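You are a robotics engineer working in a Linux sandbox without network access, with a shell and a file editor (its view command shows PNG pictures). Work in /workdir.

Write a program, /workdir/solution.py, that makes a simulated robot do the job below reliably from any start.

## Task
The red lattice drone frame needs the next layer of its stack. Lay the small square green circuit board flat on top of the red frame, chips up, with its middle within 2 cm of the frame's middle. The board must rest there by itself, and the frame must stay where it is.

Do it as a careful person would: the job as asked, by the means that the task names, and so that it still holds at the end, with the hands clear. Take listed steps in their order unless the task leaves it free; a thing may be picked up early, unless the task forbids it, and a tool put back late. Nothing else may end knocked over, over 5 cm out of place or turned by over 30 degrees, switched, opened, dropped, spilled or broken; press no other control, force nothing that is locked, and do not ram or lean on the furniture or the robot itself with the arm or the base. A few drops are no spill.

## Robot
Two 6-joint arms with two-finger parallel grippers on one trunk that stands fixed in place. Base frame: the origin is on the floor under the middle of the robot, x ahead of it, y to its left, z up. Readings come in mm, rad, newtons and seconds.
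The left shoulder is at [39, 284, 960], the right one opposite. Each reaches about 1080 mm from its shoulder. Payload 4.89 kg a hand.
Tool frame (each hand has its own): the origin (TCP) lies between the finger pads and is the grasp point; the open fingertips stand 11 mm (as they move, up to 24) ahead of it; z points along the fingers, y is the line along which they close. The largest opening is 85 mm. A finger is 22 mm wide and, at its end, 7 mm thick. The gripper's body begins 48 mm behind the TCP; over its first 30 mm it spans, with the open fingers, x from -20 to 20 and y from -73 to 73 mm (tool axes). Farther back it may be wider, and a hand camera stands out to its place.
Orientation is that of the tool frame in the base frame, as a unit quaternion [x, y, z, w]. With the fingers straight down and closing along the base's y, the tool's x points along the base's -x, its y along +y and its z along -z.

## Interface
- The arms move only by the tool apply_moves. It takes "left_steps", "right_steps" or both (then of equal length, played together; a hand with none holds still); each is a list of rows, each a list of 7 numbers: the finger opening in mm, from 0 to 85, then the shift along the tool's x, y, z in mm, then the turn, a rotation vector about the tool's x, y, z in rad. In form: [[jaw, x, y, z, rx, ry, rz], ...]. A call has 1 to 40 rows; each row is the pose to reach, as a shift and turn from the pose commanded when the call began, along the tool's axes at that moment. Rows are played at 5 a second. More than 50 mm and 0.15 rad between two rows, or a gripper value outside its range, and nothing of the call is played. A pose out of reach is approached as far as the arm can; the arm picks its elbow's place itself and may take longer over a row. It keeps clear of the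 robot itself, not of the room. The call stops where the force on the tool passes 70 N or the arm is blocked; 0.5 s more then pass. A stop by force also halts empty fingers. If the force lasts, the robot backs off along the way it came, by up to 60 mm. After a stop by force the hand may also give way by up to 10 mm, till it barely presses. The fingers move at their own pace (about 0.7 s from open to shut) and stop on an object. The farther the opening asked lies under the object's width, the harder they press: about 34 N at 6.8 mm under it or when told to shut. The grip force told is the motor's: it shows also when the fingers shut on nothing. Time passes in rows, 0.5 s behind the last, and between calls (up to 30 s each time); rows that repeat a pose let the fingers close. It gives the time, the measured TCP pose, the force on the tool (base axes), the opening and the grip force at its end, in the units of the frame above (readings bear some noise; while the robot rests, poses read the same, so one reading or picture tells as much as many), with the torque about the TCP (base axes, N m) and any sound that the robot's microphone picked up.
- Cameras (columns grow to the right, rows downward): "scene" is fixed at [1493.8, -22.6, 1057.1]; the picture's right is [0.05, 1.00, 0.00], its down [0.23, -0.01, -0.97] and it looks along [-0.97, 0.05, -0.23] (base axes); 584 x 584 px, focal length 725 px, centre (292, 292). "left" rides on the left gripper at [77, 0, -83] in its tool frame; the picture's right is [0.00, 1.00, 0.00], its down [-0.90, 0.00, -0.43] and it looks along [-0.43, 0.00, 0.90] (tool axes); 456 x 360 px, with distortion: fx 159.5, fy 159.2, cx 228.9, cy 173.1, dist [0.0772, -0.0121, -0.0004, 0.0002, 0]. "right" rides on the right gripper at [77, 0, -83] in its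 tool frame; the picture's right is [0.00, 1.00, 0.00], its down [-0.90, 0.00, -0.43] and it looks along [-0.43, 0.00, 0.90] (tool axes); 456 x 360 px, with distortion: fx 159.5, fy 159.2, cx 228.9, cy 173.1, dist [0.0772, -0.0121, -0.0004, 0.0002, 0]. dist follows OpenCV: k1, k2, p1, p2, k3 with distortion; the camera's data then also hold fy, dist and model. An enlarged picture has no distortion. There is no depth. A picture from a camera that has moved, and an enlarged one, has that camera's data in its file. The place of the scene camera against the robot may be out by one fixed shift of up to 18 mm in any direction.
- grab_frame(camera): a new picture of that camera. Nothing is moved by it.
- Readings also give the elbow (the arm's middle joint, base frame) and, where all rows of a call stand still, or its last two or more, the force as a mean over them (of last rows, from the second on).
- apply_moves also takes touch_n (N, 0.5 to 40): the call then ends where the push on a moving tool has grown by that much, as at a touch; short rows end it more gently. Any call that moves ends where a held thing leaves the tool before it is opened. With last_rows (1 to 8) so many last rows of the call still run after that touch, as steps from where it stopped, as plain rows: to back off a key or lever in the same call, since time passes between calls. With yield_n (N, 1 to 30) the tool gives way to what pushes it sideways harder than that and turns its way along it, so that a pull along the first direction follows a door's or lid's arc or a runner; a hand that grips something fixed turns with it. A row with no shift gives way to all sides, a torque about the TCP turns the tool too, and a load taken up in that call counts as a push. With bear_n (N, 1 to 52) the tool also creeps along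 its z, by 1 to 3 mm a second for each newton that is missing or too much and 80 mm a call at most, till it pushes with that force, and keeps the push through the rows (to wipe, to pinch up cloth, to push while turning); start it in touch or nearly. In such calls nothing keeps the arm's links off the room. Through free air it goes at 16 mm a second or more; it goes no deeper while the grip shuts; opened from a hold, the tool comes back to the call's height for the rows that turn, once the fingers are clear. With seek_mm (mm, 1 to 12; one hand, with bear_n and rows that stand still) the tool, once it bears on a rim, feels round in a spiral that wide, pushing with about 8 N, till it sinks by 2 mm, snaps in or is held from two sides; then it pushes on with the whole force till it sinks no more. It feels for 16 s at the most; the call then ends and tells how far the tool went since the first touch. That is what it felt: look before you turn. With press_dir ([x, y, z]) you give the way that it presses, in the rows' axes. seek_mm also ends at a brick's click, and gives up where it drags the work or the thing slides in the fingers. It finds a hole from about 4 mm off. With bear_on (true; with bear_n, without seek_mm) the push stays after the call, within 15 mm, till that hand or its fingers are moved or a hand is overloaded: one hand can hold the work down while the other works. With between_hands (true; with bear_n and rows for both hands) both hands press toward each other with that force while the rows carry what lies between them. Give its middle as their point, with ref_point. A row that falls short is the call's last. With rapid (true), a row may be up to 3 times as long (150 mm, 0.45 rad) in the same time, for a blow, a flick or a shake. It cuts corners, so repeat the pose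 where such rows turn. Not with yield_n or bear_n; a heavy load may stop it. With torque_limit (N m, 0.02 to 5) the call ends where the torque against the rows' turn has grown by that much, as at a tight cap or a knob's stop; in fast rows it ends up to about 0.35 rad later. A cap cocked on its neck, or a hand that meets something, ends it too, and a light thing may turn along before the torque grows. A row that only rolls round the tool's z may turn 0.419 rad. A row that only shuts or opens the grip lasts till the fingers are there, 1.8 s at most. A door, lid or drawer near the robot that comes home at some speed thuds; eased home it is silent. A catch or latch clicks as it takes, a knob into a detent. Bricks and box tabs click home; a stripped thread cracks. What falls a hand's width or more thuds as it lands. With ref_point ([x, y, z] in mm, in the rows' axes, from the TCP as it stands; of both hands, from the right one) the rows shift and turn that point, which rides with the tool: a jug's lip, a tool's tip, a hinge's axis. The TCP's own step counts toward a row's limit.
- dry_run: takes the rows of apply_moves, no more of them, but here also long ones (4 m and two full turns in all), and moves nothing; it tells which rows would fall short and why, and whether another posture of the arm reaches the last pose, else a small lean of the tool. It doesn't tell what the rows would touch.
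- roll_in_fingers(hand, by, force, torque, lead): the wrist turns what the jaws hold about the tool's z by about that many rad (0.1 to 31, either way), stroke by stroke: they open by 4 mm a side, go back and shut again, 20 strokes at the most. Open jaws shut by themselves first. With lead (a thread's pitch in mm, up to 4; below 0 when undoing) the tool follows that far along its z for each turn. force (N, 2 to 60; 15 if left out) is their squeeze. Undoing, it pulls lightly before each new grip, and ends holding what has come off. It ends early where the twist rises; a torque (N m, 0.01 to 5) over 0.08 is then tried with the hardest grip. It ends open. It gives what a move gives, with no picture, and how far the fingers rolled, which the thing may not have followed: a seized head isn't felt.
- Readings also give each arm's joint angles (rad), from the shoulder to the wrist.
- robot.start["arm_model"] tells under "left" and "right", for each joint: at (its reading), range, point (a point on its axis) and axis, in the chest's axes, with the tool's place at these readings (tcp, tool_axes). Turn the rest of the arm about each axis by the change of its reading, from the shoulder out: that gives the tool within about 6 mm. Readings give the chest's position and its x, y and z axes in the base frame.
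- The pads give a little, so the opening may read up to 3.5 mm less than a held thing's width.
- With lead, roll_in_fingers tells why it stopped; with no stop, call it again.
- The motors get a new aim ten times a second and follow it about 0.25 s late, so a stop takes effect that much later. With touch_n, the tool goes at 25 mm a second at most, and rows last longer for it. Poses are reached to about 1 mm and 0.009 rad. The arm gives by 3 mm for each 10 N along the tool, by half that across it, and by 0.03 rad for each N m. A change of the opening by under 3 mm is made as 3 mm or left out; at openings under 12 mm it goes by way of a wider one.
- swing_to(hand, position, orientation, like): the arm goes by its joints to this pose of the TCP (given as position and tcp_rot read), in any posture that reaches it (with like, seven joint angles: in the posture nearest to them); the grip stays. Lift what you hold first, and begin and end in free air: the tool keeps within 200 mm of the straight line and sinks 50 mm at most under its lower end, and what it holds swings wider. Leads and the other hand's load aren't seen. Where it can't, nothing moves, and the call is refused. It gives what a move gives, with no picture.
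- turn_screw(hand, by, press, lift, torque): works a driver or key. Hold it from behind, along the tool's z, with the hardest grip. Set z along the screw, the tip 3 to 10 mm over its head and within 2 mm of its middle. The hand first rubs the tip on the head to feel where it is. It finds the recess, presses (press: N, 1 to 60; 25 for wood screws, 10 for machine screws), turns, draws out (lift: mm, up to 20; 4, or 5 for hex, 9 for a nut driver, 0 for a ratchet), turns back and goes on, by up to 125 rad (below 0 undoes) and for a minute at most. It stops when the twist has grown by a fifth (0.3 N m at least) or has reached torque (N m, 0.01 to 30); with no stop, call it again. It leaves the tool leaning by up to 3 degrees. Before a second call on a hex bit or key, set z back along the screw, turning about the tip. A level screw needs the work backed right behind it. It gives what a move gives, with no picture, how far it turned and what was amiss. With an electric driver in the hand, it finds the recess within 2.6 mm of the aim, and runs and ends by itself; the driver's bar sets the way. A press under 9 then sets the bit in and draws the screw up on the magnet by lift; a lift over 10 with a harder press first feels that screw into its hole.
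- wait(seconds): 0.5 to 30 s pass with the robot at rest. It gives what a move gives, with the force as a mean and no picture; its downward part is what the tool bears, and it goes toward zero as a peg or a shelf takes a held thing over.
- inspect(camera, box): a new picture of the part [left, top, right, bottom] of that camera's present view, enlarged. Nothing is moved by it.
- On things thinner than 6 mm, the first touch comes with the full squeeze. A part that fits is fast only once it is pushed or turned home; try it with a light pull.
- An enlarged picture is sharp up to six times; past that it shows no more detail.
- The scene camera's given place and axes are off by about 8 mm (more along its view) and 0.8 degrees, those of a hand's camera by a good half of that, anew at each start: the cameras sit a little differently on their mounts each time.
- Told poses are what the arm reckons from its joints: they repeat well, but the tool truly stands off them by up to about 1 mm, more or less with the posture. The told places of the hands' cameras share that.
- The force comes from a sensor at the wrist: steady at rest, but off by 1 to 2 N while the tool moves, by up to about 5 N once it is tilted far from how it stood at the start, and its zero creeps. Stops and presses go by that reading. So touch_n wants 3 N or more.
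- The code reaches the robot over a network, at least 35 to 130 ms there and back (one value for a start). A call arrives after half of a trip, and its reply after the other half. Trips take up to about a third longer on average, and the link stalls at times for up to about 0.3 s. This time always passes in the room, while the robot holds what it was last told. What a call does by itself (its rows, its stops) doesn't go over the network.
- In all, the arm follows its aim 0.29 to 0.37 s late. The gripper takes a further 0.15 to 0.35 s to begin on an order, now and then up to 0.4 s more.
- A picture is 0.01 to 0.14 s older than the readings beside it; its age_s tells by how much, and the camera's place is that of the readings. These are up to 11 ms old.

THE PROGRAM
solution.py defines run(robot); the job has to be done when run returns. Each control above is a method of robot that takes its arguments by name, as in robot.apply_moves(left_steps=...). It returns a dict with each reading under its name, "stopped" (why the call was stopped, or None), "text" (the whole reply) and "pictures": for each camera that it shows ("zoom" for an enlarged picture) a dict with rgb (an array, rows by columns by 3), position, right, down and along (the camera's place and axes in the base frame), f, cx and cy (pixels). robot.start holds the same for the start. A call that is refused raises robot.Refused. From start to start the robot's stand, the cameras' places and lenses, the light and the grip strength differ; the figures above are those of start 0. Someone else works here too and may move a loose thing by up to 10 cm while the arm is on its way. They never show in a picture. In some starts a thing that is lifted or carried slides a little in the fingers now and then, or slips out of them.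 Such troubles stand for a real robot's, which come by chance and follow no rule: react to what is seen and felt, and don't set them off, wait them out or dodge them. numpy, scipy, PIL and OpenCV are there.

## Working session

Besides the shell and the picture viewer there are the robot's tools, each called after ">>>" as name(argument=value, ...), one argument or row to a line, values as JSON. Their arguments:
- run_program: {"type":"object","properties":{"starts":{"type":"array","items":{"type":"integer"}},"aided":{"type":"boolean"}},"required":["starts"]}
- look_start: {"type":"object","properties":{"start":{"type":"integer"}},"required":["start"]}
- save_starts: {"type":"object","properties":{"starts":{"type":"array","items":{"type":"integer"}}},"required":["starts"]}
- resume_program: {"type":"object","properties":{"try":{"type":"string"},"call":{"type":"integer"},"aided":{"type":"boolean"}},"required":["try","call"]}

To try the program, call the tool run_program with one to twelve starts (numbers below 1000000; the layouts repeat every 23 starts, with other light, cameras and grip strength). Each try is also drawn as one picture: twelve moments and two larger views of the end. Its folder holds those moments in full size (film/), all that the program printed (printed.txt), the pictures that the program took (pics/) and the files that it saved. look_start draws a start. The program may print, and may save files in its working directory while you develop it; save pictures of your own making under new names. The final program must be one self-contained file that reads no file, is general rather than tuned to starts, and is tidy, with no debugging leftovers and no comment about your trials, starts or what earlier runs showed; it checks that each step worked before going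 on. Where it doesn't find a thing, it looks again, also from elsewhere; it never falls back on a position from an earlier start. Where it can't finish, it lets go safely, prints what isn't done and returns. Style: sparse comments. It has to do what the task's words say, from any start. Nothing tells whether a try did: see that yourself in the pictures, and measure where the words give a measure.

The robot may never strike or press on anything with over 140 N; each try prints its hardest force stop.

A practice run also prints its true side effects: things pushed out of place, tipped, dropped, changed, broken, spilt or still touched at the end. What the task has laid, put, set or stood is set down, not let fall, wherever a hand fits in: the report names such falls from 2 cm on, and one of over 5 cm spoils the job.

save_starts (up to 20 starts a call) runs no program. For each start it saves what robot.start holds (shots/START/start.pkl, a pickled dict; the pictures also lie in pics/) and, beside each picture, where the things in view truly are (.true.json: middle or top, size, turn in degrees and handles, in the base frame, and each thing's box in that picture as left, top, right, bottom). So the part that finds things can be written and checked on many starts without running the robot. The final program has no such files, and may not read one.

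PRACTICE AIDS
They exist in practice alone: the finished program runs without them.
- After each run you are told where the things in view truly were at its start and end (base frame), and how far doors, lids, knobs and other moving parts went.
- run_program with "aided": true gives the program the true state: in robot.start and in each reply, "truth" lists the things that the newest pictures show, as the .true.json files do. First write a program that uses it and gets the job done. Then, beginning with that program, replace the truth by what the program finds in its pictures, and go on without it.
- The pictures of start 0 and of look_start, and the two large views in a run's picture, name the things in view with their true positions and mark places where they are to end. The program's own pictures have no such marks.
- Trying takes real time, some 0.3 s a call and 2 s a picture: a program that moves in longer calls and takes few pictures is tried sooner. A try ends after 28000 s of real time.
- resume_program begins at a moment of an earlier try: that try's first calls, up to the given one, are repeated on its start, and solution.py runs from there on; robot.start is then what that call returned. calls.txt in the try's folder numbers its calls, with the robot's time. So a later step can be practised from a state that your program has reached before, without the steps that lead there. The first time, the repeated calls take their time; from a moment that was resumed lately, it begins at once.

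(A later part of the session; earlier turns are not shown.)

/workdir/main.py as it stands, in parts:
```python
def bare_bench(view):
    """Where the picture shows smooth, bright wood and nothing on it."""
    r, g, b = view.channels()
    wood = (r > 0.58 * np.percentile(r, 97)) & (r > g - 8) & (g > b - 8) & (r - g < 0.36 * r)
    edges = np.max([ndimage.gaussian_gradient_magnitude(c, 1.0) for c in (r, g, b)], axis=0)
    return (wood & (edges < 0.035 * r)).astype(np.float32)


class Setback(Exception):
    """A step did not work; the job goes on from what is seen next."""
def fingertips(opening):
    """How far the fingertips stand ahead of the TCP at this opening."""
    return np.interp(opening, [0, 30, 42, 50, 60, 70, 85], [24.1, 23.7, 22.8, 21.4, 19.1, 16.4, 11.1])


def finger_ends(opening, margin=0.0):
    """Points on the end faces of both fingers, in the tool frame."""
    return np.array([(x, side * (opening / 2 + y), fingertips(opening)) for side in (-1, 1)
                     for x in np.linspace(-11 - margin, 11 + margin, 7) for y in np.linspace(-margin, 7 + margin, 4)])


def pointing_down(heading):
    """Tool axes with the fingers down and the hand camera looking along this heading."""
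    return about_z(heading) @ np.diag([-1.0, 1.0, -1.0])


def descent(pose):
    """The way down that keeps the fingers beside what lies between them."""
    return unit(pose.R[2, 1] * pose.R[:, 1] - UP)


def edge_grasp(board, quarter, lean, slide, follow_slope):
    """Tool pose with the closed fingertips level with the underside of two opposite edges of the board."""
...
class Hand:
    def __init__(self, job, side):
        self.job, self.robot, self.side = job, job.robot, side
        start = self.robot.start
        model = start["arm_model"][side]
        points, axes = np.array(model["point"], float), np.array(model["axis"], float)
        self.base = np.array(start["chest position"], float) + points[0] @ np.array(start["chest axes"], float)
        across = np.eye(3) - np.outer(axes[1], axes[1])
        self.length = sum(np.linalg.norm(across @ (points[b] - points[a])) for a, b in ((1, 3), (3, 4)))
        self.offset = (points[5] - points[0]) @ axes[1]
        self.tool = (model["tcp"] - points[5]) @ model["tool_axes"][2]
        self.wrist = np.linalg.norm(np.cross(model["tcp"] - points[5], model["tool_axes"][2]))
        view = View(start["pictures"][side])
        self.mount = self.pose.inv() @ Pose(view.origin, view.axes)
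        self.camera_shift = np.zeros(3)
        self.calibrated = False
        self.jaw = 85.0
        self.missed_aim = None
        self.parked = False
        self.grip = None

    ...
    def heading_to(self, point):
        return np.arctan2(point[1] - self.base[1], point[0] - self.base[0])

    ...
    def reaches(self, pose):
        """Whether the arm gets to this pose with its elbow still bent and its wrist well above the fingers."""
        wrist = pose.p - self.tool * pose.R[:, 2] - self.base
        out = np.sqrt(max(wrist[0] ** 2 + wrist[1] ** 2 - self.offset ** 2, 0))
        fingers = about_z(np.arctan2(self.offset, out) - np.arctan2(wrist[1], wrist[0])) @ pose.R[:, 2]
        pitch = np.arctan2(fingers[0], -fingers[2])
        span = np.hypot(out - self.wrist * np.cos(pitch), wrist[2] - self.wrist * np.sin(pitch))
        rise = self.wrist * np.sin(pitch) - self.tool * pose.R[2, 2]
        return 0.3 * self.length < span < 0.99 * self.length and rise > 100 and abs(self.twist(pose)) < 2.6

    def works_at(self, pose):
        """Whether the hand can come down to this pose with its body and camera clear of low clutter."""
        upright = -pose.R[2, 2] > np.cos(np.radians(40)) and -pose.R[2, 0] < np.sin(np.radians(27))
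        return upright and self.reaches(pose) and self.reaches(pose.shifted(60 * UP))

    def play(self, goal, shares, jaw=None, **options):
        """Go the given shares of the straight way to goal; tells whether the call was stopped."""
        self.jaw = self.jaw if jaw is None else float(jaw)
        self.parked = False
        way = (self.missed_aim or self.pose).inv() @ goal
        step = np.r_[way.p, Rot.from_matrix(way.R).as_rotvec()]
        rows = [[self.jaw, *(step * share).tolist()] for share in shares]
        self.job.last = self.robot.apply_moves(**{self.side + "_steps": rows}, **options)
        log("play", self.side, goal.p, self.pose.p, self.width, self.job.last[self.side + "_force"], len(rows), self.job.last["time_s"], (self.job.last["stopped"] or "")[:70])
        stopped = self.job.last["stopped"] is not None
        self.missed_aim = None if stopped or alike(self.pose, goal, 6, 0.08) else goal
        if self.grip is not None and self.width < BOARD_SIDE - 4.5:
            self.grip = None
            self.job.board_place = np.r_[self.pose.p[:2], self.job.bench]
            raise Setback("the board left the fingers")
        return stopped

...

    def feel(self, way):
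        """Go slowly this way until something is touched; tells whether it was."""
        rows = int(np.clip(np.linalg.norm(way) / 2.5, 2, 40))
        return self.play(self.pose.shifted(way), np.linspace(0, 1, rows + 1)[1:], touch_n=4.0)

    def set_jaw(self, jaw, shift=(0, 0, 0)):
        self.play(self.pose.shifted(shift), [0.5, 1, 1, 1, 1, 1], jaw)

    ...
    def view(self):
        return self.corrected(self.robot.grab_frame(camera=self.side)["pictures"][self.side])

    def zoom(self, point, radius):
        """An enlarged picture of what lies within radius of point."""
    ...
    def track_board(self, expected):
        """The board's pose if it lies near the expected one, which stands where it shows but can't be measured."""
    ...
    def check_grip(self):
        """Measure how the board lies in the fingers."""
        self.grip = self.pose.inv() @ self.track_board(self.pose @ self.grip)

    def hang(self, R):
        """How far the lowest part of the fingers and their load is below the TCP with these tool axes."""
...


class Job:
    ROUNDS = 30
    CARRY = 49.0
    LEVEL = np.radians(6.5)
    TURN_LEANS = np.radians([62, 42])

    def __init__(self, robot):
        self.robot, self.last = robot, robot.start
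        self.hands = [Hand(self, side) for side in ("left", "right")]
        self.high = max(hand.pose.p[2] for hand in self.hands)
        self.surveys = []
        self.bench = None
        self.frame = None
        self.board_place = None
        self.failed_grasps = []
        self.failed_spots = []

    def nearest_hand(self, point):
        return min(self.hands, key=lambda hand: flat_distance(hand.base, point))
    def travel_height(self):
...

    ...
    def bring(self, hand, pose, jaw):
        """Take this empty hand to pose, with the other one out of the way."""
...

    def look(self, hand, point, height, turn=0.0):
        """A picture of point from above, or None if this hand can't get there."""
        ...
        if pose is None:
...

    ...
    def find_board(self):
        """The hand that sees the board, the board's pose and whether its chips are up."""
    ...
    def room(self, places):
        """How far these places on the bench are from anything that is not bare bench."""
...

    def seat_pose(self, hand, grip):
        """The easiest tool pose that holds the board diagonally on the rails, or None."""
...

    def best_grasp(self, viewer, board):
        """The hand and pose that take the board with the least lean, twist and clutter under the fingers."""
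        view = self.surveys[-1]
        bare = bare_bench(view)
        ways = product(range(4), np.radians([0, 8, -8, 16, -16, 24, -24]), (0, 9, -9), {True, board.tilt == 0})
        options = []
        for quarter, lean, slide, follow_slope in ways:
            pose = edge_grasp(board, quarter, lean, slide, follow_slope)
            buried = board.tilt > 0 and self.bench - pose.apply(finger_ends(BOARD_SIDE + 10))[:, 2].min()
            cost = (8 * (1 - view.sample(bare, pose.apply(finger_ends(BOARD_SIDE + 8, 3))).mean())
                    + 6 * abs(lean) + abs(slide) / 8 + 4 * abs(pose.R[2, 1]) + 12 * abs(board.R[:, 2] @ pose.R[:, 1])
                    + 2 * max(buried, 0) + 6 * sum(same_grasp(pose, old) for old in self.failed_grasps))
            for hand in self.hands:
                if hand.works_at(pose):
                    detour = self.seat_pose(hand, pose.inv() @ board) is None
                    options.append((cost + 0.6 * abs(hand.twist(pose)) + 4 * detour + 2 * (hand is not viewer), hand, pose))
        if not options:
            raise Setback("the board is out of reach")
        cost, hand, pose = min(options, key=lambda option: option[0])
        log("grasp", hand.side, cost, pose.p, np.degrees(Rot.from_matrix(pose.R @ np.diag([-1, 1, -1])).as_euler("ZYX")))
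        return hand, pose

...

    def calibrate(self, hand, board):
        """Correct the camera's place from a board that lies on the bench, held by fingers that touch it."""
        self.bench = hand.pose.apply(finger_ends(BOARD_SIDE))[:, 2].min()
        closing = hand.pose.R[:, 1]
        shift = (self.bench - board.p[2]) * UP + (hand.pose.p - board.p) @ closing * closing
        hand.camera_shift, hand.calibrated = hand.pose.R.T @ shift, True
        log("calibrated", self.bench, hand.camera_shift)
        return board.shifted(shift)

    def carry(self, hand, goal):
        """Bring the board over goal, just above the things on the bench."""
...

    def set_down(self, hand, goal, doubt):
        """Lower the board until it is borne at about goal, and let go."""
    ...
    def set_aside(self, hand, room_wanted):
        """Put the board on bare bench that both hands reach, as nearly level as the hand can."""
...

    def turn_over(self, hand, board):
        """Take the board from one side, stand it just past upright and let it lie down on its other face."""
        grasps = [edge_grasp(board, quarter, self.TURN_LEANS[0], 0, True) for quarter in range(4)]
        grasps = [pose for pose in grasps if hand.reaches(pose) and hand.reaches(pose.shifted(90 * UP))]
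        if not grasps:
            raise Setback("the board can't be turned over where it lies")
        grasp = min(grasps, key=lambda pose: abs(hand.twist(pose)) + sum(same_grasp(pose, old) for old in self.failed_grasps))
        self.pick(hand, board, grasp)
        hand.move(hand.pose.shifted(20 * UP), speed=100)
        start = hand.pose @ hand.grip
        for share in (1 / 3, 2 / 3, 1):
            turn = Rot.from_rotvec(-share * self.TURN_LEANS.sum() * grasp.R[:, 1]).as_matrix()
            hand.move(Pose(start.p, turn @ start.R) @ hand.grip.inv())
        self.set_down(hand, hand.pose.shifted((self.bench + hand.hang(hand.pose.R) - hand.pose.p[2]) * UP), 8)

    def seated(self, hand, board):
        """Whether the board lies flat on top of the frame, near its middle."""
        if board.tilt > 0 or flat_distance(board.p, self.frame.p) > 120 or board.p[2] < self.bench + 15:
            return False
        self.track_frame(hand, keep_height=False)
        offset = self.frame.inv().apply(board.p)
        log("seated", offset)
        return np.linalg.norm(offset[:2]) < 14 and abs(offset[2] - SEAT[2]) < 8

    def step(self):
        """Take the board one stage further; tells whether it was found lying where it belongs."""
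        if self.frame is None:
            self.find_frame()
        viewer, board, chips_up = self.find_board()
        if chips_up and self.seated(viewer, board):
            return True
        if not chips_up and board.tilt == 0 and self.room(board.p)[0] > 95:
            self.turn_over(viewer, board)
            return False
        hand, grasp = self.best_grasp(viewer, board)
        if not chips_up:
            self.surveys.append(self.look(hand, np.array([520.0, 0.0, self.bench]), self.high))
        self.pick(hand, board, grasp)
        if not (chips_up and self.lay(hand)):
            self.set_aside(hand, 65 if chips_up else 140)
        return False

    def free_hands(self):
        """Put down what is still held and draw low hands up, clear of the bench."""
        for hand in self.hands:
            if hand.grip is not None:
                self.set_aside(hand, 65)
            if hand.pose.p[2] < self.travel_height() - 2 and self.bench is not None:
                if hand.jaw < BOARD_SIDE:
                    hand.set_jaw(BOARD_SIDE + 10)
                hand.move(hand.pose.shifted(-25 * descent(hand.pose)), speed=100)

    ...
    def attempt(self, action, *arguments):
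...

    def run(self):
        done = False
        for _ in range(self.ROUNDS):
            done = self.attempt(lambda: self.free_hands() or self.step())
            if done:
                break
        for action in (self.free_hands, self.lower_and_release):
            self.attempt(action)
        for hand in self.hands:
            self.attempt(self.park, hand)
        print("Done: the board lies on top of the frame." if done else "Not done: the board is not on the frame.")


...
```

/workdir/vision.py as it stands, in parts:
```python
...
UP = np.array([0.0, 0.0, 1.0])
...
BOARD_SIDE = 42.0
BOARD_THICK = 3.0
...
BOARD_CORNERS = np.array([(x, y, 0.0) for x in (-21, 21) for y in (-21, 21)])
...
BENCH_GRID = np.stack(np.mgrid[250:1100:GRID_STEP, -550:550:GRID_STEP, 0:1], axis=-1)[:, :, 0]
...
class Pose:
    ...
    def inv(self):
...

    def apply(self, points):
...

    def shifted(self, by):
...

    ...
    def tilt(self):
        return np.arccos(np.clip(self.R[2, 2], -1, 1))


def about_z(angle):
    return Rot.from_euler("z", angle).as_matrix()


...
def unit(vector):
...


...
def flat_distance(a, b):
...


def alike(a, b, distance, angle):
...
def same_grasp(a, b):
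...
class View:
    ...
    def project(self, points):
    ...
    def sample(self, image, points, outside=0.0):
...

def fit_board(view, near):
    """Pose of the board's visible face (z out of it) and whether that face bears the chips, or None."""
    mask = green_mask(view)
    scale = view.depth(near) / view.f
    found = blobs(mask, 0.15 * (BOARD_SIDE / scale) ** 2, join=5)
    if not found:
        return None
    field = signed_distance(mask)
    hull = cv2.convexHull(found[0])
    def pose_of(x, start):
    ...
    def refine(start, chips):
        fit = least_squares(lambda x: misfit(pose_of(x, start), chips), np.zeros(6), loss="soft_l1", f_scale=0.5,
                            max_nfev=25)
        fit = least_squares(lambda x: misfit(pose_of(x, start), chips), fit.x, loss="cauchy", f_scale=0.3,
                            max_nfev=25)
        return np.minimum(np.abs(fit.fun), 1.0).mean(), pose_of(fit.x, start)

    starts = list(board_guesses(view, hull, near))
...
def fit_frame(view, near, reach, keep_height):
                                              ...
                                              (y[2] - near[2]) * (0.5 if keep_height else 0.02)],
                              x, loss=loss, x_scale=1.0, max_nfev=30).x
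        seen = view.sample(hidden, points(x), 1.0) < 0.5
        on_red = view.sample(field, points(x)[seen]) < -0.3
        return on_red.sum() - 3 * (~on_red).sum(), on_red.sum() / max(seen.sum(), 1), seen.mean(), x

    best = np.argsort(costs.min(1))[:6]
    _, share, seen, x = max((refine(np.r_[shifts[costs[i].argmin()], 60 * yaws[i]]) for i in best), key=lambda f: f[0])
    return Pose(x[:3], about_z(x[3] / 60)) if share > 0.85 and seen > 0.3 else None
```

View /workdir/my/show.png

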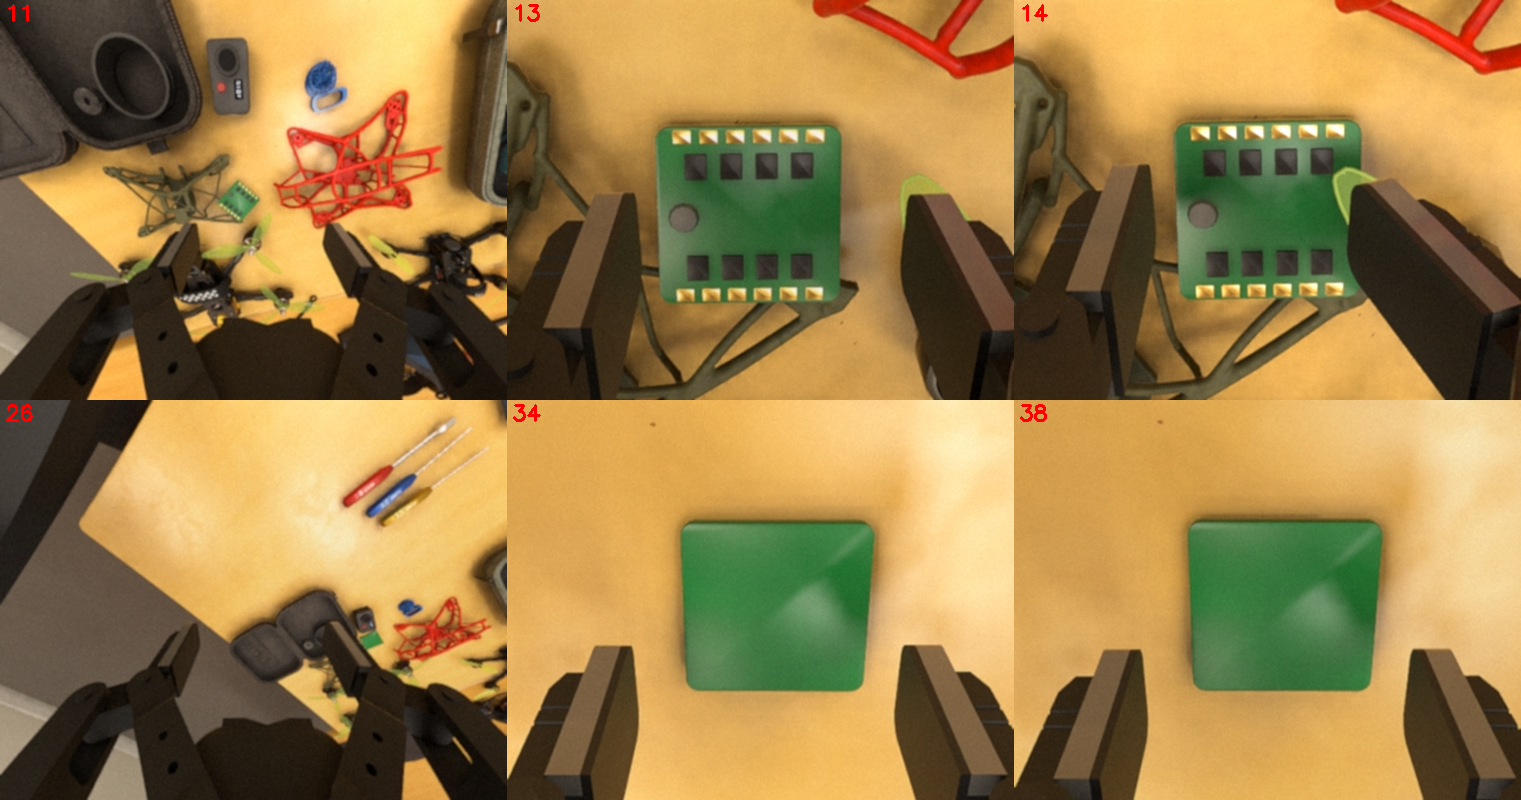

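```bash
cd /workdir && cp main.py main_v2.py && cp vision.py vision_v2.py && python - <<'EOF'
import re
v = open('vision.py').read()
def rep(s, a, b, n=1):
    assert s.count(a) >= 1, a
    return s.replace(a, b) if n == 0 else s.replace(a, b, n)
v = rep(v, '''        return np.arccos(np.clip(self.R[2, 2], -1, 1))
''', '''        return np.arccos(np.clip(self.R[2, 2], -1, 1))

    @property
    def level(self):
        return self.tilt < 0.01
''')
v = rep(v, '''        return np.minimum(np.abs(fit.fun), 1.0).mean(), pose_of(fit.x, start)
''', '''        pose = pose_of(fit.x, start)
        covered = board_outline(view, pose)[tuple(found[0].astype(int).T[::-1])].mean()
        return np.minimum(np.abs(fit.fun), 1.0).mean() + 2 * max(0.9 - covered, 0), pose
''')
v = rep(v, '''def fit_board(view, near):''', '''def board_outline(view, board):
    """Mask of the pixels that the board covers, with a narrow border."""
    corners = np.vstack([BOARD_CORNERS, BOARD_CORNERS + BOARD_THICK * UP]) * [1.08, 1.08, 1]
    hull = cv2.convexHull(view.project(board.apply(corners)).round().astype(np.int32))
    return cv2.fillConvexPoly(np.zeros(view.rgb.shape[:2], np.float32), hull, 1.0)


def fit_board(view, near):''')
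v = rep(v, '''    return Pose(x[:3], about_z(x[3] / 60)) if share > 0.85 and seen > 0.3 else None''',
'''    fits = share > 0.85 and seen > 0.3 and abs(x[2] - near[2]) < (15 if keep_height else 70)
    return Pose(x[:3], about_z(x[3] / 60)) if fits else None''')
open('vision.py', 'w').write(v)

m = open('main.py').read()
m = rep(m, '''        self.missed_aim = None
        self.parked''', '''        self.parked''')
m = rep(m, "rise = self.wrist * np.sin(pitch) - self.tool * pose.R[2, 2]", "rise = -self.tool * pose.R[2, 2] - self.wrist * np.sin(pitch)")
a = m.index("    def play(self"); b = m.index("    def feel(self")
m = m[:a] + '''    def step_to(self, goal):
        way = self.pose.inv() @ goal
        return np.r_[way.p, Rot.from_matrix(way.R).as_rotvec()]

    def can_follow(self, poses):
        rows = [[self.jaw, *self.step_to(pose).tolist()] for pose in poses]
        return "short" not in self.robot.dry_run(**{self.side + "_steps": rows})["text"]

    def play(self, goal, shares, jaw=None, **options):
        """Go the given shares of the straight way to goal; tells whether the call was stopped."""
        self.jaw = self.jaw if jaw is None else float(jaw)
        self.parked = False
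        rows = [[self.jaw, *(self.step_to(goal) * share).tolist()] for share in shares]
        self.job.last = self.robot.apply_moves(**{self.side + "_steps": rows}, **options)
        log("play", self.side, goal.p, self.pose.p, self.width, self.job.last[self.side + "_force"], len(rows), self.job.last["time_s"], (self.job.last["stopped"] or "")[:70])
        if self.grip is not None and self.width < BOARD_SIDE - 4.5:
            self.grip = None
            self.job.board_place = np.r_[self.pose.p[:2], self.job.bench]
            raise Setback("the board left the fingers")
        return self.job.last["stopped"] is not None

    def move(self, goal, jaw=None, speed=220.0):
        step = self.step_to(goal)
        seconds = max(np.linalg.norm(step[:3]) / speed, np.linalg.norm(step[3:]) / 0.65)
        t = np.linspace(0, 1, int(np.clip(np.ceil(5 * 1.6 * seconds), 2, 38)) + 1)[1:]
        if self.play(goal, [*(0.5 - 0.5 * np.cos(np.pi * t)), 1.0], jaw) or not alike(self.pose, goal, 8, 0.08):
            raise Setback(f"the {self.side} hand did not get to its place")

    def route(self, goal, height):
        """Poses that lead to goal, with the sideways part at or above this height."""
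        start, end = (pose.shifted(max(height - pose.p[2], 0) * UP) for pose in (self.pose, goal))
        turn = self.twist(goal) + self.heading_to(goal.p) - self.twist(start) - self.heading_to(start.p)
        halfway = [Pose((start.p + end.p) / 2, about_z(turn / 2) @ start.R)] if abs(turn) > 2.2 else []
        return [start] * int(self.pose.p[2] < height - 2) + halfway + [end] + [goal] * int(goal.p[2] < height - 2)

    def travel(self, goal, height, jaw=None, speed=220.0):
        for pose in self.route(goal, height):
            self.move(pose, jaw if self.pose.p[2] > height - 4 else None, speed)

''' + m[b:]
m = rep(m, '''def pointing_down(heading):''', '''def finger_sweep(grasp, opening, top):
    """Columns of points, none above top, that the fingers pass on their way down to grasp."""
    shape = [(x, side * (opening / 2 + y * (9 + back / 4)), fingertips(opening) - back) for side in (-1, 1)
             for x in np.linspace(-12, 12, 7) for y in (0, 0.33, 0.67, 1) for back in (0, 20)]
    points = grasp.apply(shape)
    rise = np.linspace(0, 1, 9) * np.maximum(top - points[:, 2:], 0)
    return points[:, None] - rise[..., None] * descent(grasp)


def pointing_down(heading):''')
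m = rep(m, '''    CARRY = 49.0
''', '''    PATIENCE = 10
    CLUTTER = 44.0
    CARRY = 49.0
''')
a = m.index("    def best_grasp(self"); b = m.index("    def calibrate(self")
m = m[:a] + '''    def free_sights(self, hand, board):
        """Pictures of the board's surroundings from two sides, each with a mask of the free lines of sight."""
        views = [hand.zoom(board.p, 95)]
        twist = hand.twist(hand.pose)
        if self.look(hand, board.p, self.bench + 130, twist - np.copysign(1.6, twist)) is not None:
            views.append(hand.zoom(board.p, 95))
        return [(view, np.maximum(bare_bench(view), board_outline(view, board))) for view in views]

    def best_grasp(self, viewer, board):
        """The hand and pose that take the board with the least lean, twist and clutter in the fingers' way."""
        sights = self.free_sights(viewer, board)
        ways = product(range(4), np.radians([0, 8, -8, 16, -16, 24, -24]), (0, 9, -9), {True, board.level})
        options = []
        for quarter, lean, slide, follow_slope in ways:
            pose = edge_grasp(board, quarter, lean, slide, follow_slope)
            sweep = finger_sweep(pose, BOARD_SIDE + 10, self.bench + self.CLUTTER)
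            blocked = 1 - np.max([view.sample(free, sweep) for view, free in sights], axis=0)
            buried = not board.level and self.bench - pose.apply(finger_ends(BOARD_SIDE + 10))[:, 2].min()
            clutter = 6 * blocked.max(1).mean() + 6 * blocked[:, 0].mean()
            cost = (clutter + 2 * max(buried, 0)
                    + 6 * abs(lean) + abs(slide) / 8 + 4 * abs(pose.R[2, 1]) + 12 * abs(board.R[:, 2] @ pose.R[:, 1])
                    + 3 * sum(same_grasp(pose, old) for old in self.failed_grasps))
            for hand in self.hands:
                if hand.works_at(pose):
                    detour = self.seat_pose(hand, pose.inv() @ board) is None
                    options.append((cost + 0.4 * abs(hand.twist(pose)) + 4 * detour + 2 * (hand is not viewer), hand, pose, clutter))
        if not options:
            raise Setback("the board is out of reach")
        cost, hand, pose, clutter = min(options, key=lambda option: option[0])
        log("grasp", hand.side, cost, clutter, pose.p, np.degrees(Rot.from_matrix(pose.R @ np.diag([-1, 1, -1])).as_euler("ZYX")))
        return hand, pose

    def pick(self, hand, board, grasp):
        """Take the board by two edges, going down by touch, and check that it comes along."""
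        opening, doubt = (52.0, 2.5) if hand.calibrated else (64.0, 20.0)
        growth = (fingertips(BOARD_SIDE) - fingertips(opening)) * grasp.R[:, 2]
        down = descent(grasp)
        lowest = grasp.apply(finger_ends(BOARD_SIDE))[:, 2].min()
        above = growth - max(doubt + 15, (lowest - self.bench - self.CLUTTER) / down[2]) * down
        self.failed_grasps.append(grasp)
        self.bring(hand, grasp.shifted(above - 5 * down), opening)
        for _ in range(4):
            seen = hand.track_board(board)
            if not alike(seen, board, 25, np.radians(10)):
                raise Setback("the board is not lying as it was seen")
            grasp, board = grasp.shifted(seen.p - board.p), board.shifted(seen.p - board.p)
            if np.linalg.norm(np.cross(grasp.p + above - hand.pose.p, down)) < 1.2:
                break
            hand.move(grasp.shifted(above))

        self.failed_grasps[-1] = grasp
        on_bench = board.level and board.p[2] - self.bench < (5 if hand.calibrated else 12)
        deeper = doubt + 5 if on_bench or board.tilt > np.radians(35) else doubt / 2
        touched = hand.feel(grasp.p + growth + deeper * down - hand.pose.p)
        log("depth", (hand.pose.p - growth - grasp.p) @ down, touched)
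        if (grasp.p + growth - hand.pose.p) @ down > doubt:
            raise Setback("a finger met something beside the board")
        hand.set_jaw(BOARD_SIDE - 7, 0.5 * touched * down - growth)
        if abs(hand.width - BOARD_SIDE) > 3.5:
            raise Setback("the fingers did not close on the board's edges")
        board = hand.track_board(board)
        if touched and on_bench and not hand.calibrated:
            board = self.calibrate(hand, board)
        hand.grip = hand.pose.inv() @ board
        hand.move(hand.pose.shifted(-12 * down), speed=80)
        hand.check_grip()
        self.failed_grasps.clear()
        self.fruitless = 0

''' + m[b:]
m = rep(m, '''        self.failed_spots = []
''', '''        self.failed_spots = []
        self.fruitless = 0
''')
a = m.index("    def turn_over(self"); b = m.index("    def seated(self")
m = m[:a] + '''    def upending(self, grasp, board):
        """Tool poses that raise the board from grasp and turn it just past upright."""
        turns = Rot.from_rotvec(np.outer([0, 1 / 3, 2 / 3, 1], -self.TURN_LEANS.sum() * grasp.R[:, 1])).as_matrix()
        return [Pose(board.p + turn @ (grasp.p - board.p) + 25 * UP, turn @ grasp.R) for turn in turns]

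    def turn_over(self, hand, board):
        """Take the board from one side, stand it up and let it lie down on its other face; tells if there is room."""
        if not board.level or self.room(board.p)[0] < 105:
            return False

        def cost(grasp):
            aside = 70 * unit(grasp.R[:, 2] * [1, 1, 0])
            failures = sum(same_grasp(grasp, old) for old in self.failed_grasps)
            return abs(hand.twist(grasp)) + 2 * failures - self.room([board.p + aside, board.p - aside]).min() / 20

        for grasp in sorted((edge_grasp(board, k, self.TURN_LEANS[0], 0, True) for k in range(4)), key=cost):
            poses = [grasp, *self.upending(grasp, board)]
            if all(map(hand.reaches, poses)) and hand.can_follow(hand.route(grasp, self.travel_height()) + poses):
                log("flip", np.degrees(hand.twist(grasp)), self.room(board.p))
                self.pick(hand, board, grasp)
                for pose in self.upending(hand.pose, hand.pose @ hand.grip):
                    hand.move(pose, speed=100)
                self.set_down(hand, hand.pose.shifted((self.bench + hand.hang(hand.pose.R) - hand.pose.p[2]) * UP), 8)
                return True
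        self.failed_spots.append(board.p)
        return False

''' + m[b:]
m = rep(m, "if board.tilt > 0 or flat_distance", "if not board.level or flat_distance")
m = rep(m, '''        if not chips_up and board.tilt == 0 and self.room(board.p)[0] > 95:
            self.turn_over(viewer, board)
            return False
''', '''        if not chips_up and self.turn_over(viewer, board):
            return False
''')
m = rep(m, '''        if not chips_up:
            self.surveys.append(self.look(hand, np.array([520.0, 0.0, self.bench]), self.high))
''', '''        if not chips_up and self.room(BENCH_GRID).max() < 130:
            self.surveys.append(self.look(hand, np.array([520.0, 0.0, self.bench]), self.high))
''')
m = rep(m, "hand.set_jaw(BOARD_SIDE + 10)\n", "hand.set_jaw(min(max(hand.width, BOARD_SIDE) + 10, 85))\n")
m = rep(m, '''        for _ in range(self.ROUNDS):
            done = self.attempt(lambda: self.free_hands() or self.step())
            if done:
                break
''', '''        for _ in range(self.ROUNDS):
            self.fruitless += 1
            done = self.attempt(lambda: self.free_hands() or self.step())
            if done or self.fruitless >= self.PATIENCE:
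                break
''')
m = rep(m, "ROUNDS = 30", "ROUNDS = 40")
open('main.py', 'w').write(m)
EOF
cat > dev.py <<'EOF'


np.set_printoptions(precision=1, suppress=True, linewidth=200)
_LOG = open('log.txt', 'w')
def log(*a):
    _print(*[np.round(x, 2) if isinstance(x, (float, np.floating)) else x for x in a], file=_LOG, flush=True)

INJECT = 0      # mean carried distance between test releases; 0 = none
REPEAT = 1
class Spy:
    def __init__(s, robot):
        s._r = robot; s.start = robot.start; s.Refused = robot.Refused; s.rec = []; s.seen = {}
        s.last = robot.start; s.n = 0; s.mean = INJECT
        s.rng = np.random.default_rng(int(abs(robot.start['left_position'][0] * 1000 + robot.start['right_position'][1] * 10)))
        s.note(robot.start)
    def note(s, r):
        for t in r.get('truth') or []:
            v = (t.get('centre'), t.get('yaw'), t.get('tilt'), t.get('foot_top_z'))
            key = t['name']
            if key in ('speed controller board', 'red printed frame', 'olive printed frame', 'failed print', 'action camera', 'black case'):
                if s.seen.get(key) != v:
                    if key in s.seen or key[0] in 'sr': log('    TRUTH', key[:5], *v)
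                    s.seen[key] = v
    def inject(s, k):
        name = 'left_steps' if 'left_steps' in k else 'right_steps'
        rows = np.array(k[name]); side = name.split('_')[0]
        if not s.mean or rows[0, 0] > 36 or 'touch_n' in k or abs(s.last[side + '_grip_width'] - 42) > 3: return None
        R = Rot.from_quat(s.last[side + '_tcp_rot']).as_matrix()
        d = np.linalg.norm((rows[:, 1:4] @ R.T)[:, :2], axis=1)
        at = s.rng.exponential(s.mean)
        if d[-1] < 40 or at > d[-1]: return None
        i = int(np.searchsorted(d, at))
        rows = rows[:i + 4].copy(); rows[i:, 0] = 49
        s._r.apply_moves(**{name: rows.tolist()})
        log('INJECTED')
        return s._r.apply_moves(**{name: [[35, 0, 0, 0, 0, 0, 0]] * 5})
    def __getattr__(s, name):
        f = getattr(s._r, name)
        def g(**k):
            r = (name == 'apply_moves' and s.inject(k)) or f(**k); s.note(r)
            if name == 'apply_moves':
                s.last = r
                for line in r['text'].splitlines():
                    if not line.startswith(('time_s', 'left_', 'right_', 'chest', 'left joints', 'right joints', 'stopped')): log('    TEXT', line)
            elif name == 'dry_run':
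                log('    DRY', r['text'][:150])
            else:
                s.rec.append((name, k, r['pictures'], dict(s.seen))); log('    PIC', len(s.rec) - 1, name)
            return r
        return g

_print = print
def print(*a, **k):
    if not str(a[0]).startswith('Setback'): _print(*a, **k)
    _print('PRINT', *a, file=_LOG, flush=True)
def run(robot):
    import pickle
    spy = Spy(robot)
    try:
        for cycle in range(REPEAT):
            log('CYCLE', cycle)
            job = Job(spy); job.last = spy.last
            home = spy.seen.get('speed controller board', [[820, -200, 0]])[0] if cycle == 0 else home
            spy.mean = INJECT
            job.run()
            log('END', spy.last['time_s'], {k[:5]: v[:3] for k, v in spy.seen.items()})
            spy.mean = 0
            if cycle == REPEAT - 1: break
            for _ in range(4):
                try:
                    log('RESET')
                    job.free_hands()
                    viewer, board, up = job.find_board()
                    if flat_distance(board.p, home) < 12 and up: break
                    hand, grasp = job.best_grasp(viewer, board)
                    job.pick(hand, board, grasp)
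                    goals = [Pose(np.r_[home[:2], job.bench], about_z(k * np.pi / 2)) @ hand.grip.inv() for k in range(4)]
                    goals = [g for g in goals if hand.works_at(g) and abs(g.R[1, 1]) > 0.8]
                    if not goals:
                        job.set_aside(hand, 65); continue
                    goal = min(goals, key=lambda g: abs(hand.twist(g)))
                    job.carry(hand, goal); job.set_down(hand, goal, 8); job.free_hands()
                    break
                except Setback as e:
                    log('PRINT reset setback', e)
    finally:
        pickle.dump(spy.rec, open('rec.pkl', 'wb'))
EOF
cat vision.py main.py dev.py > solution.py && python -c "import ast;ast.parse(open('solution.py').read())"
cat > brief.py <<'EOF'
import sys, glob, re
for f in sorted(glob.glob(f'runs/{sys.argv[1]}_start*/log.txt'), key=lambda f: int(re.search(r'start(\d+)', f)[1])):
    print('==', f.split('/')[1]); board = ''; olive = ''
    for n, l in enumerate(open(f), 1):
        l = l.strip()
        if l.startswith('TRUTH speed'): board = re.sub(r'\.0', '', l[12:l.rindex('[')])
        elif l.startswith('TRUTH olive'): olive = re.sub(r'\.0', '', l[12:l.rindex('[')])
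        elif l.startswith('PRINT'): print(f' {n}', l[6:].replace('Setback: ', '')[:48], '|', board, '| ol', olive)
        elif l.startswith(('flip', 'aside', 'RESET', 'TEXT')): print(f' {n}', l[:110])
        elif l.startswith('END'): print(f' {n}', re.sub(r"\.0|'|\(|\)", '', l)[:260])
EOF
```

```text
(no output)
```

>>> run_program(
  starts=[0,1,10,12,13],
  aided=true,
)

```text
start 0: the program ran to its end; ended at 56 s after 40 calls; force stops 0; side effects: none; picture: runs/014_start0/film.png
truly, at the start (base frame, mm): speed controller board middle [820.0, -200.0, 753.0], turned 0.0 degrees; red printed frame middle [875.0, 121.0, 769.0], turned 0.0 degrees; hex driver middle [535.0, 221.0, 759.0], turned 92.0 degrees; nut driver middle [500.0, 202.0, 759.0], turned 86.0 degrees; hex driver middle [570.0, 231.0, 759.0], turned 88.0 degrees; black case lid middle [653.0, -191.0, 761.0], turned to 180.0 degrees (shut 0.0, open 180.0); nut tray middle [525.0, 370.0, 758.0], turned 0.0 degrees; black case zip middle [627.0, 21.0, 770.0], slid to 0.0 (shut 0.0, open 98.0); kitchen scale tare button middle [508.0, 453.0, 769.0], slid to -0.0 (shut 0.0, open 2.0); rolled wrist strap middle [702.0, -99.0, 762.0], turned -6.0 degrees; grey case zip middle [782.0, 235.0, 771.0], slid to -0.0 (shut 0.0, open 143.0); black case middle [675.0, -55.0, 766.0], turned -6.0 degrees; failed print middle [771.0, 120.0, 757.0], turned 0.0 degrees; record button middle [735.0, 24.0, 771.0], slid to -0.0 (shut 0.0, open 2.0); action camera middle [732.0, 34.0, 762.0], turned -20.0 degrees; kitchen scale middle [570.0, 495.0, 759.0], turned -90.0 degrees
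truly, at the end (base frame, mm): speed controller board middle [869.0, 122.0, 791.0], turned -45.0 degrees; red printed frame middle [875.0, 121.0, 769.0], turned 0.0 degrees; kitchen scale middle [570.0, 495.0, 759.0], turned -90.0 degrees; nut tray middle [525.0, 370.0, 758.0], turned 0.0 degrees; hex driver middle [570.0, 231.0, 759.0], turned 88.0 degrees; hex driver middle [535.0, 221.0, 759.0], turned 92.0 degrees; nut driver middle [500.0, 202.0, 759.0], turned 86.0 degrees; black case lid middle [653.0, -191.0, 761.0], turned to 180.0 degrees (shut 0.0, open 180.0); rear left ducted propeller middle [847.0, 360.0, 780.0], turned to 0.0 degrees (shut 0.0, open 360.0); grey case zip middle [782.0, 235.0, 771.0], slid to -0.0 (shut 0.0, open 143.0)
truly, parts that move: black case lid turns from 0 (shut) to 180 (open) degrees: 180 at the start, 180 to 180 on the way, 180 at the end; black case zip slides from 0 (shut) to 98 (open) mm: 0 at the start, 0 to 0 on the way, 0 at the end; kitchen scale tare button slides from 0 (shut) to 2 (open) mm: -0 at the start, -0 to -0 on the way, -0 at the end; grey case zip slides from 0 (shut) to 143 (open) mm: -0 at the start, -0 to -0 on the way, -0 at the end; record button slides from 0 (shut) to 2 (open) mm: -0 at the start, -0 to -0 on the way, -0 at the end; rear right ducted propeller turns from 0 (shut) to 360 (open) degrees: 0 at the start, 0 to 0 on the way, 0 at the end; front right ducted propeller turns from 0 (shut) to 360 (open) degrees: 0 at the start, 0 to 0 on the way, 0 at the end; front left yellow propeller turns from 0 (shut) to 360 (open) degrees: 0 at the start, 0 to 0 on the way, 0 at the end
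Done: the board lies on top of the frame.

start 1: the program ran to its end; ended at 60 s after 41 calls; force stops 0; side effects: none; picture: runs/014_start1/film.png
truly, at the start (base frame, mm): speed controller board middle [820.0, -100.0, 753.0], turned 0.0 degrees; red printed frame middle [875.0, 221.0, 769.0], turned 0.0 degrees; black case lid middle [653.0, -91.0, 761.0], turned to 180.0 degrees (shut 0.0, open 180.0); hex driver middle [570.0, 331.0, 759.0], turned 88.0 degrees; hex driver middle [535.0, 321.0, 759.0], turned 92.0 degrees; nut driver middle [500.0, 302.0, 759.0], turned 86.0 degrees; rolled wrist strap middle [702.0, 1.0, 762.0], turned -6.0 degrees; black case zip middle [627.0, 121.0, 770.0], slid to 0.0 (shut 0.0, open 98.0); black case middle [675.0, 45.0, 766.0], turned -6.0 degrees; nut tray middle [525.0, 470.0, 758.0], turned 0.0 degrees; lens hood middle [704.0, 54.0, 765.0], turned -6.0 degrees; grey case zip middle [782.0, 335.0, 771.0], slid to -0.0 (shut 0.0, open 143.0); failed print middle [771.0, 220.0, 757.0], turned 0.0 degrees; action camera middle [732.0, 134.0, 762.0], turned -20.0 degrees; olive printed frame middle [824.0, 22.0, 762.0], turned 0.0 degrees; propeller nut middle [907.0, -109.0, 787.0], turned 0.0 degrees
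truly, at the end (base frame, mm): speed controller board middle [869.0, 222.0, 791.0], turned 46.0 degrees; red printed frame middle [875.0, 221.0, 769.0], turned 0.0 degrees; kitchen scale tare button middle [508.0, 553.0, 769.0], slid to -0.0 (shut 0.0, open 2.0); nut tray middle [525.0, 470.0, 758.0], turned 0.0 degrees; kitchen scale middle [570.0, 595.0, 759.0], turned -90.0 degrees; hex driver middle [570.0, 331.0, 759.0], turned 88.0 degrees; hex driver middle [535.0, 321.0, 759.0], turned 92.0 degrees; nut driver middle [500.0, 302.0, 759.0], turned 86.0 degrees; flight battery middle [595.0, 730.0, 765.0], turned 90.0 degrees; flight battery middle [525.0, 750.0, 765.0], turned 90.0 degrees; grey case zip middle [782.0, 335.0, 771.0], slid to -0.0 (shut 0.0, open 143.0); rear left ducted propeller middle [847.0, 460.0, 780.0], turned to 0.0 degrees (shut 0.0, open 360.0); rear right ducted propeller middle [846.0, 381.0, 780.0], turned to 0.0 degrees (shut 0.0, open 360.0); grey case middle [853.0, 428.0, 767.0], turned 1.0 degrees; ducted mini drone middle [869.0, 420.0, 783.0], turned -1.0 degrees; grey case lid middle [851.0, 607.0, 760.0], turned to 180.0 degrees (shut 0.0, open 180.0)
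truly, parts that move: black case lid turns from 0 (shut) to 180 (open) degrees: 180 at the start, 180 to 180 on the way, 180 at the end; black case zip slides from 0 (shut) to 98 (open) mm: 0 at the start, 0 to 0 on the way, 0 at the end; grey case zip slides from 0 (shut) to 143 (open) mm: -0 at the start, -0 to -0 on the way, -0 at the end; kitchen scale tare button slides from 0 (shut) to 2 (open) mm: -0 at the start, -0 to -0 on the way, -0 at the end; rear right ducted propeller turns from 0 (shut) to 360 (open) degrees: 0 at the start, 0 to 0 on the way, 0 at the end; rear left ducted propeller turns from 0 (shut) to 360 (open) degrees: 0 at the start, 0 to 0 on the way, 0 at the end; front right ducted propeller turns from 0 (shut) to 360 (open) degrees: 0 at the start, 0 to 0 on the way, 0 at the end; rear left motor turns from 0 (shut) to 360 (open) degrees: -0 at the start, -0 to -0 on the way, -0 at the end
Done: the board lies on top of the frame.

start 10: the program ran to its end; ended at 54 s after 42 calls; force stops 0; side effects: none; picture: runs/014_start10/film.png
truly, at the start (base frame, mm): speed controller board middle [820.0, -100.0, 753.0], turned 0.0 degrees; red printed frame middle [875.0, 221.0, 769.0], turned 0.0 degrees; grey case zip middle [782.0, 335.0, 771.0], slid to -0.0 (shut 0.0, open 143.0); hex driver middle [570.0, 331.0, 759.0], turned 88.0 degrees; black case lid middle [653.0, -91.0, 761.0], turned to 180.0 degrees (shut 0.0, open 180.0); hex driver middle [535.0, 321.0, 759.0], turned 92.0 degrees; rear right ducted propeller middle [846.0, 381.0, 780.0], turned to 0.0 degrees (shut 0.0, open 360.0); failed print middle [771.0, 220.0, 757.0], turned 0.0 degrees; nut driver middle [500.0, 302.0, 759.0],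 turned 86.0 degrees; rear left ducted propeller middle [847.0, 460.0, 780.0], turned to 0.0 degrees (shut 0.0, open 360.0); black case zip middle [627.0, 121.0, 770.0], slid to 0.0 (shut 0.0, open 98.0); record button middle [735.0, 124.0, 771.0], slid to -0.0 (shut 0.0, open 2.0); ducted mini drone middle [869.0, 420.0, 783.0], turned -1.0 degrees; action camera middle [732.0, 134.0, 762.0], turned -20.0 degrees; nut tray middle [525.0, 470.0, 758.0], turned 0.0 degrees; grey case middle [853.0, 428.0, 767.0], turned 1.0 degrees
truly, at the end (base frame, mm): speed controller board middle [869.0, 223.0, 791.0], turned -45.0 degrees; red printed frame middle [875.0, 221.0, 769.0], turned 0.0 degrees; nut tray middle [525.0, 470.0, 758.0], turned 0.0 degrees; hex driver middle [570.0, 331.0, 759.0], turned 88.0 degrees; hex driver middle [535.0, 321.0, 759.0], turned 92.0 degrees; nut driver middle [500.0, 302.0, 759.0], turned 86.0 degrees; grey case zip middle [782.0, 335.0, 771.0], slid to -0.0 (shut 0.0, open 143.0); rear left ducted propeller middle [847.0, 460.0, 780.0], turned to 0.0 degrees (shut 0.0, open 360.0); rear right ducted propeller middle [846.0, 381.0, 780.0], turned to 0.0 degrees (shut 0.0, open 360.0); grey case middle [853.0, 428.0, 767.0], turned 1.0 degrees; ducted mini drone middle [869.0, 420.0, 783.0], turned -1.0 degrees
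truly, parts that move: grey case zip slides from 0 (shut) to 143 (open) mm: -0 at the start, -0 to -0 on the way, -0 at the end; black case lid turns from 0 (shut) to 180 (open) degrees: 180 at the start, 180 to 180 on the way, 180 at the end; rear right ducted propeller turns from 0 (shut) to 360 (open) degrees: 0 at the start, 0 to 0 on the way, 0 at the end; rear left ducted propeller turns from 0 (shut) to 360 (open) degrees: 0 at the start, 0 to 0 on the way, 0 at the end; black case zip slides from 0 (shut) to 98 (open) mm: 0 at the start, 0 to 0 on the way, 0 at the end; record button slides from 0 (shut) to 2 (open) mm: -0 at the start, -0 to -0 on the way, -0 at the end; front right ducted propeller turns from 0 (shut) to 360 (open) degrees: 0 at the start, 0 to 0 on the way, 0 at the end; rear left motor turns from 0 (shut) to 360 (open) degrees: -0 at the start, -0 to -0 on the way, -0 at the end
Done: the board lies on top of the frame.

start 12: the program ran to its end; ended at 70 s after 43 calls; force stops 0; side effects: none; picture: runs/014_start12/film.png
truly, at the start (base frame, mm): speed controller board middle [820.0, -200.0, 753.0], turned 0.0 degrees; red printed frame middle [875.0, 121.0, 769.0], turned 0.0 degrees; black case lid middle [653.0, -191.0, 761.0], turned to 180.0 degrees (shut 0.0, open 180.0); rolled wrist strap middle [702.0, -99.0, 762.0], turned -6.0 degrees; hex driver middle [570.0, 231.0, 759.0], turned 88.0 degrees; black case middle [675.0, -55.0, 766.0], turned -6.0 degrees; nut tray middle [525.0, 370.0, 758.0], turned 0.0 degrees; hex driver middle [535.0, 221.0, 759.0], turned 92.0 degrees; grey case zip middle [782.0, 235.0, 771.0], slid to -0.0 (shut 0.0, open 143.0); lens hood middle [704.0, -46.0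, 765.0], turned -6.0 degrees; nut driver middle [500.0, 202.0, 759.0], turned 86.0 degrees; kitchen scale tare button middle [508.0, 453.0, 769.0], slid to -0.0 (shut 0.0, open 2.0); black case zip middle [627.0, 21.0, 770.0], slid to 0.0 (shut 0.0, open 98.0); kitchen scale middle [570.0, 495.0, 759.0], turned -90.0 degrees; rear right ducted propeller middle [846.0, 281.0, 780.0], turned to 0.0 degrees (shut 0.0, open 360.0); rear left ducted propeller middle [847.0, 360.0, 780.0], turned to 0.0 degrees (shut 0.0, open 360.0)
truly, at the end (base frame, mm): speed controller board middle [870.0, 121.0, 791.0], turned -44.0 degrees; red printed frame middle [875.0, 121.0, 769.0], turned 0.0 degrees; hex driver middle [570.0, 231.0, 759.0], turned 88.0 degrees; hex driver middle [535.0, 221.0, 759.0], turned 92.0 degrees; nut driver middle [500.0, 202.0, 759.0], turned 86.0 degrees; black case lid middle [653.0, -191.0, 761.0], turned to 180.0 degrees (shut 0.0, open 180.0); rear left ducted propeller middle [847.0, 360.0, 780.0], turned to 0.0 degrees (shut 0.0, open 360.0); grey case zip middle [782.0, 235.0, 771.0], slid to -0.0 (shut 0.0, open 143.0)
truly, parts that move: black case lid turns from 0 (shut) to 180 (open) degrees: 180 at the start, 180 to 180 on the way, 180 at the end; grey case zip slides from 0 (shut) to 143 (open) mm: -0 at the start, -0 to -0 on the way, -0 at the end; kitchen scale tare button slides from 0 (shut) to 2 (open) mm: -0 at the start, -0 to -0 on the way, -0 at the end; black case zip slides from 0 (shut) to 98 (open) mm: 0 at the start, 0 to 0 on the way, 0 at the end; rear right ducted propeller turns from 0 (shut) to 360 (open) degrees: 0 at the start, 0 to 0 on the way, 0 at the end; rear left ducted propeller turns from 0 (shut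) to 360 (open) degrees: 0 at the start, 0 to 0 on the way, 0 at the end; mini drone power button slides from 0 (shut) to 2 (open) mm: -0 at the start, -0 to -0 on the way, -0 at the end; front right ducted propeller turns from 0 (shut) to 360 (open) degrees: 0 at the start, 0 to 0 on the way, 0 at the end
Done: the board lies on top of the frame.

start 13: the program ran to its end; ended at 52 s after 38 calls; force stops 0; side effects: none; picture: runs/014_start13/film.png
truly, at the start (base frame, mm): speed controller board middle [820.0, -100.0, 753.0], turned 0.0 degrees; red printed frame middle [875.0, 221.0, 769.0], turned 0.0 degrees; hex driver middle [570.0, 331.0, 759.0], turned 88.0 degrees; hex driver middle [535.0, 321.0, 759.0], turned 92.0 degrees; nut driver middle [500.0, 302.0, 759.0], turned 86.0 degrees; black case lid middle [653.0, -91.0, 761.0], turned to 180.0 degrees (shut 0.0, open 180.0); nut tray middle [525.0, 470.0, 758.0], turned 0.0 degrees; black case zip middle [627.0, 121.0, 770.0], slid to 0.0 (shut 0.0, open 98.0); grey case zip middle [782.0, 335.0, 771.0], slid to -0.0 (shut 0.0, open 143.0); rolled wrist strap middle [702.0, 1.0, 762.0], turned -6.0 degrees; failed print middle [771.0, 220.0, 757.0], turned 0.0 degrees; black case middle [675.0, 45.0, 766.0], turned -6.0 degrees; kitchen scale tare button middle [508.0, 553.0, 769.0], slid to -0.0 (shut 0.0, open 2.0); record button middle [735.0, 124.0, 771.0], slid to -0.0 (shut 0.0, open 2.0); action camera middle [732.0, 134.0, 762.0], turned -20.0 degrees; lens hood middle [704.0, 54.0, 765.0], turned -6.0 degrees
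truly, at the end (base frame, mm): speed controller board middle [869.0, 222.0, 791.0], turned -44.0 degrees; red printed frame middle [875.0, 221.0, 769.0], turned 0.0 degrees; hex driver middle [570.0, 331.0, 759.0], turned 88.0 degrees; hex driver middle [535.0, 321.0, 759.0], turned 92.0 degrees; nut driver middle [500.0, 302.0, 759.0], turned 86.0 degrees; grey case zip middle [782.0, 335.0, 771.0], slid to -0.0 (shut 0.0, open 143.0); rear left ducted propeller middle [847.0, 460.0, 780.0], turned to 0.0 degrees (shut 0.0, open 360.0); rear right ducted propeller middle [846.0, 381.0, 780.0], turned to 0.0 degrees (shut 0.0, open 360.0); grey case middle [853.0, 428.0, 767.0], turned 1.0 degrees; ducted mini drone middle [869.0, 420.0, 783.0], turned -1.0 degrees
truly, parts that move: black case lid turns from 0 (shut) to 180 (open) degrees: 180 at the start, 180 to 180 on the way, 180 at the end; black case zip slides from 0 (shut) to 98 (open) mm: 0 at the start, 0 to 0 on the way, 0 at the end; grey case zip slides from 0 (shut) to 143 (open) mm: -0 at the start, -0 to -0 on the way, -0 at the end; kitchen scale tare button slides from 0 (shut) to 2 (open) mm: -0 at the start, -0 to -0 on the way, -0 at the end; record button slides from 0 (shut) to 2 (open) mm: -0 at the start, -0 to -0 on the way, -0 at the end; rear right ducted propeller turns from 0 (shut) to 360 (open) degrees: 0 at the start, 0 to 0 on the way, 0 at the end; front right ducted propeller turns from 0 (shut) to 360 (open) degrees: 0 at the start, 0 to 0 on the way, 0 at the end; rear left ducted propeller turns from 0 (shut) to 360 (open) degrees: 0 at the start, 0 to 0 on the way, 0 at the end
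Done: the board lies on top of the frame.
```

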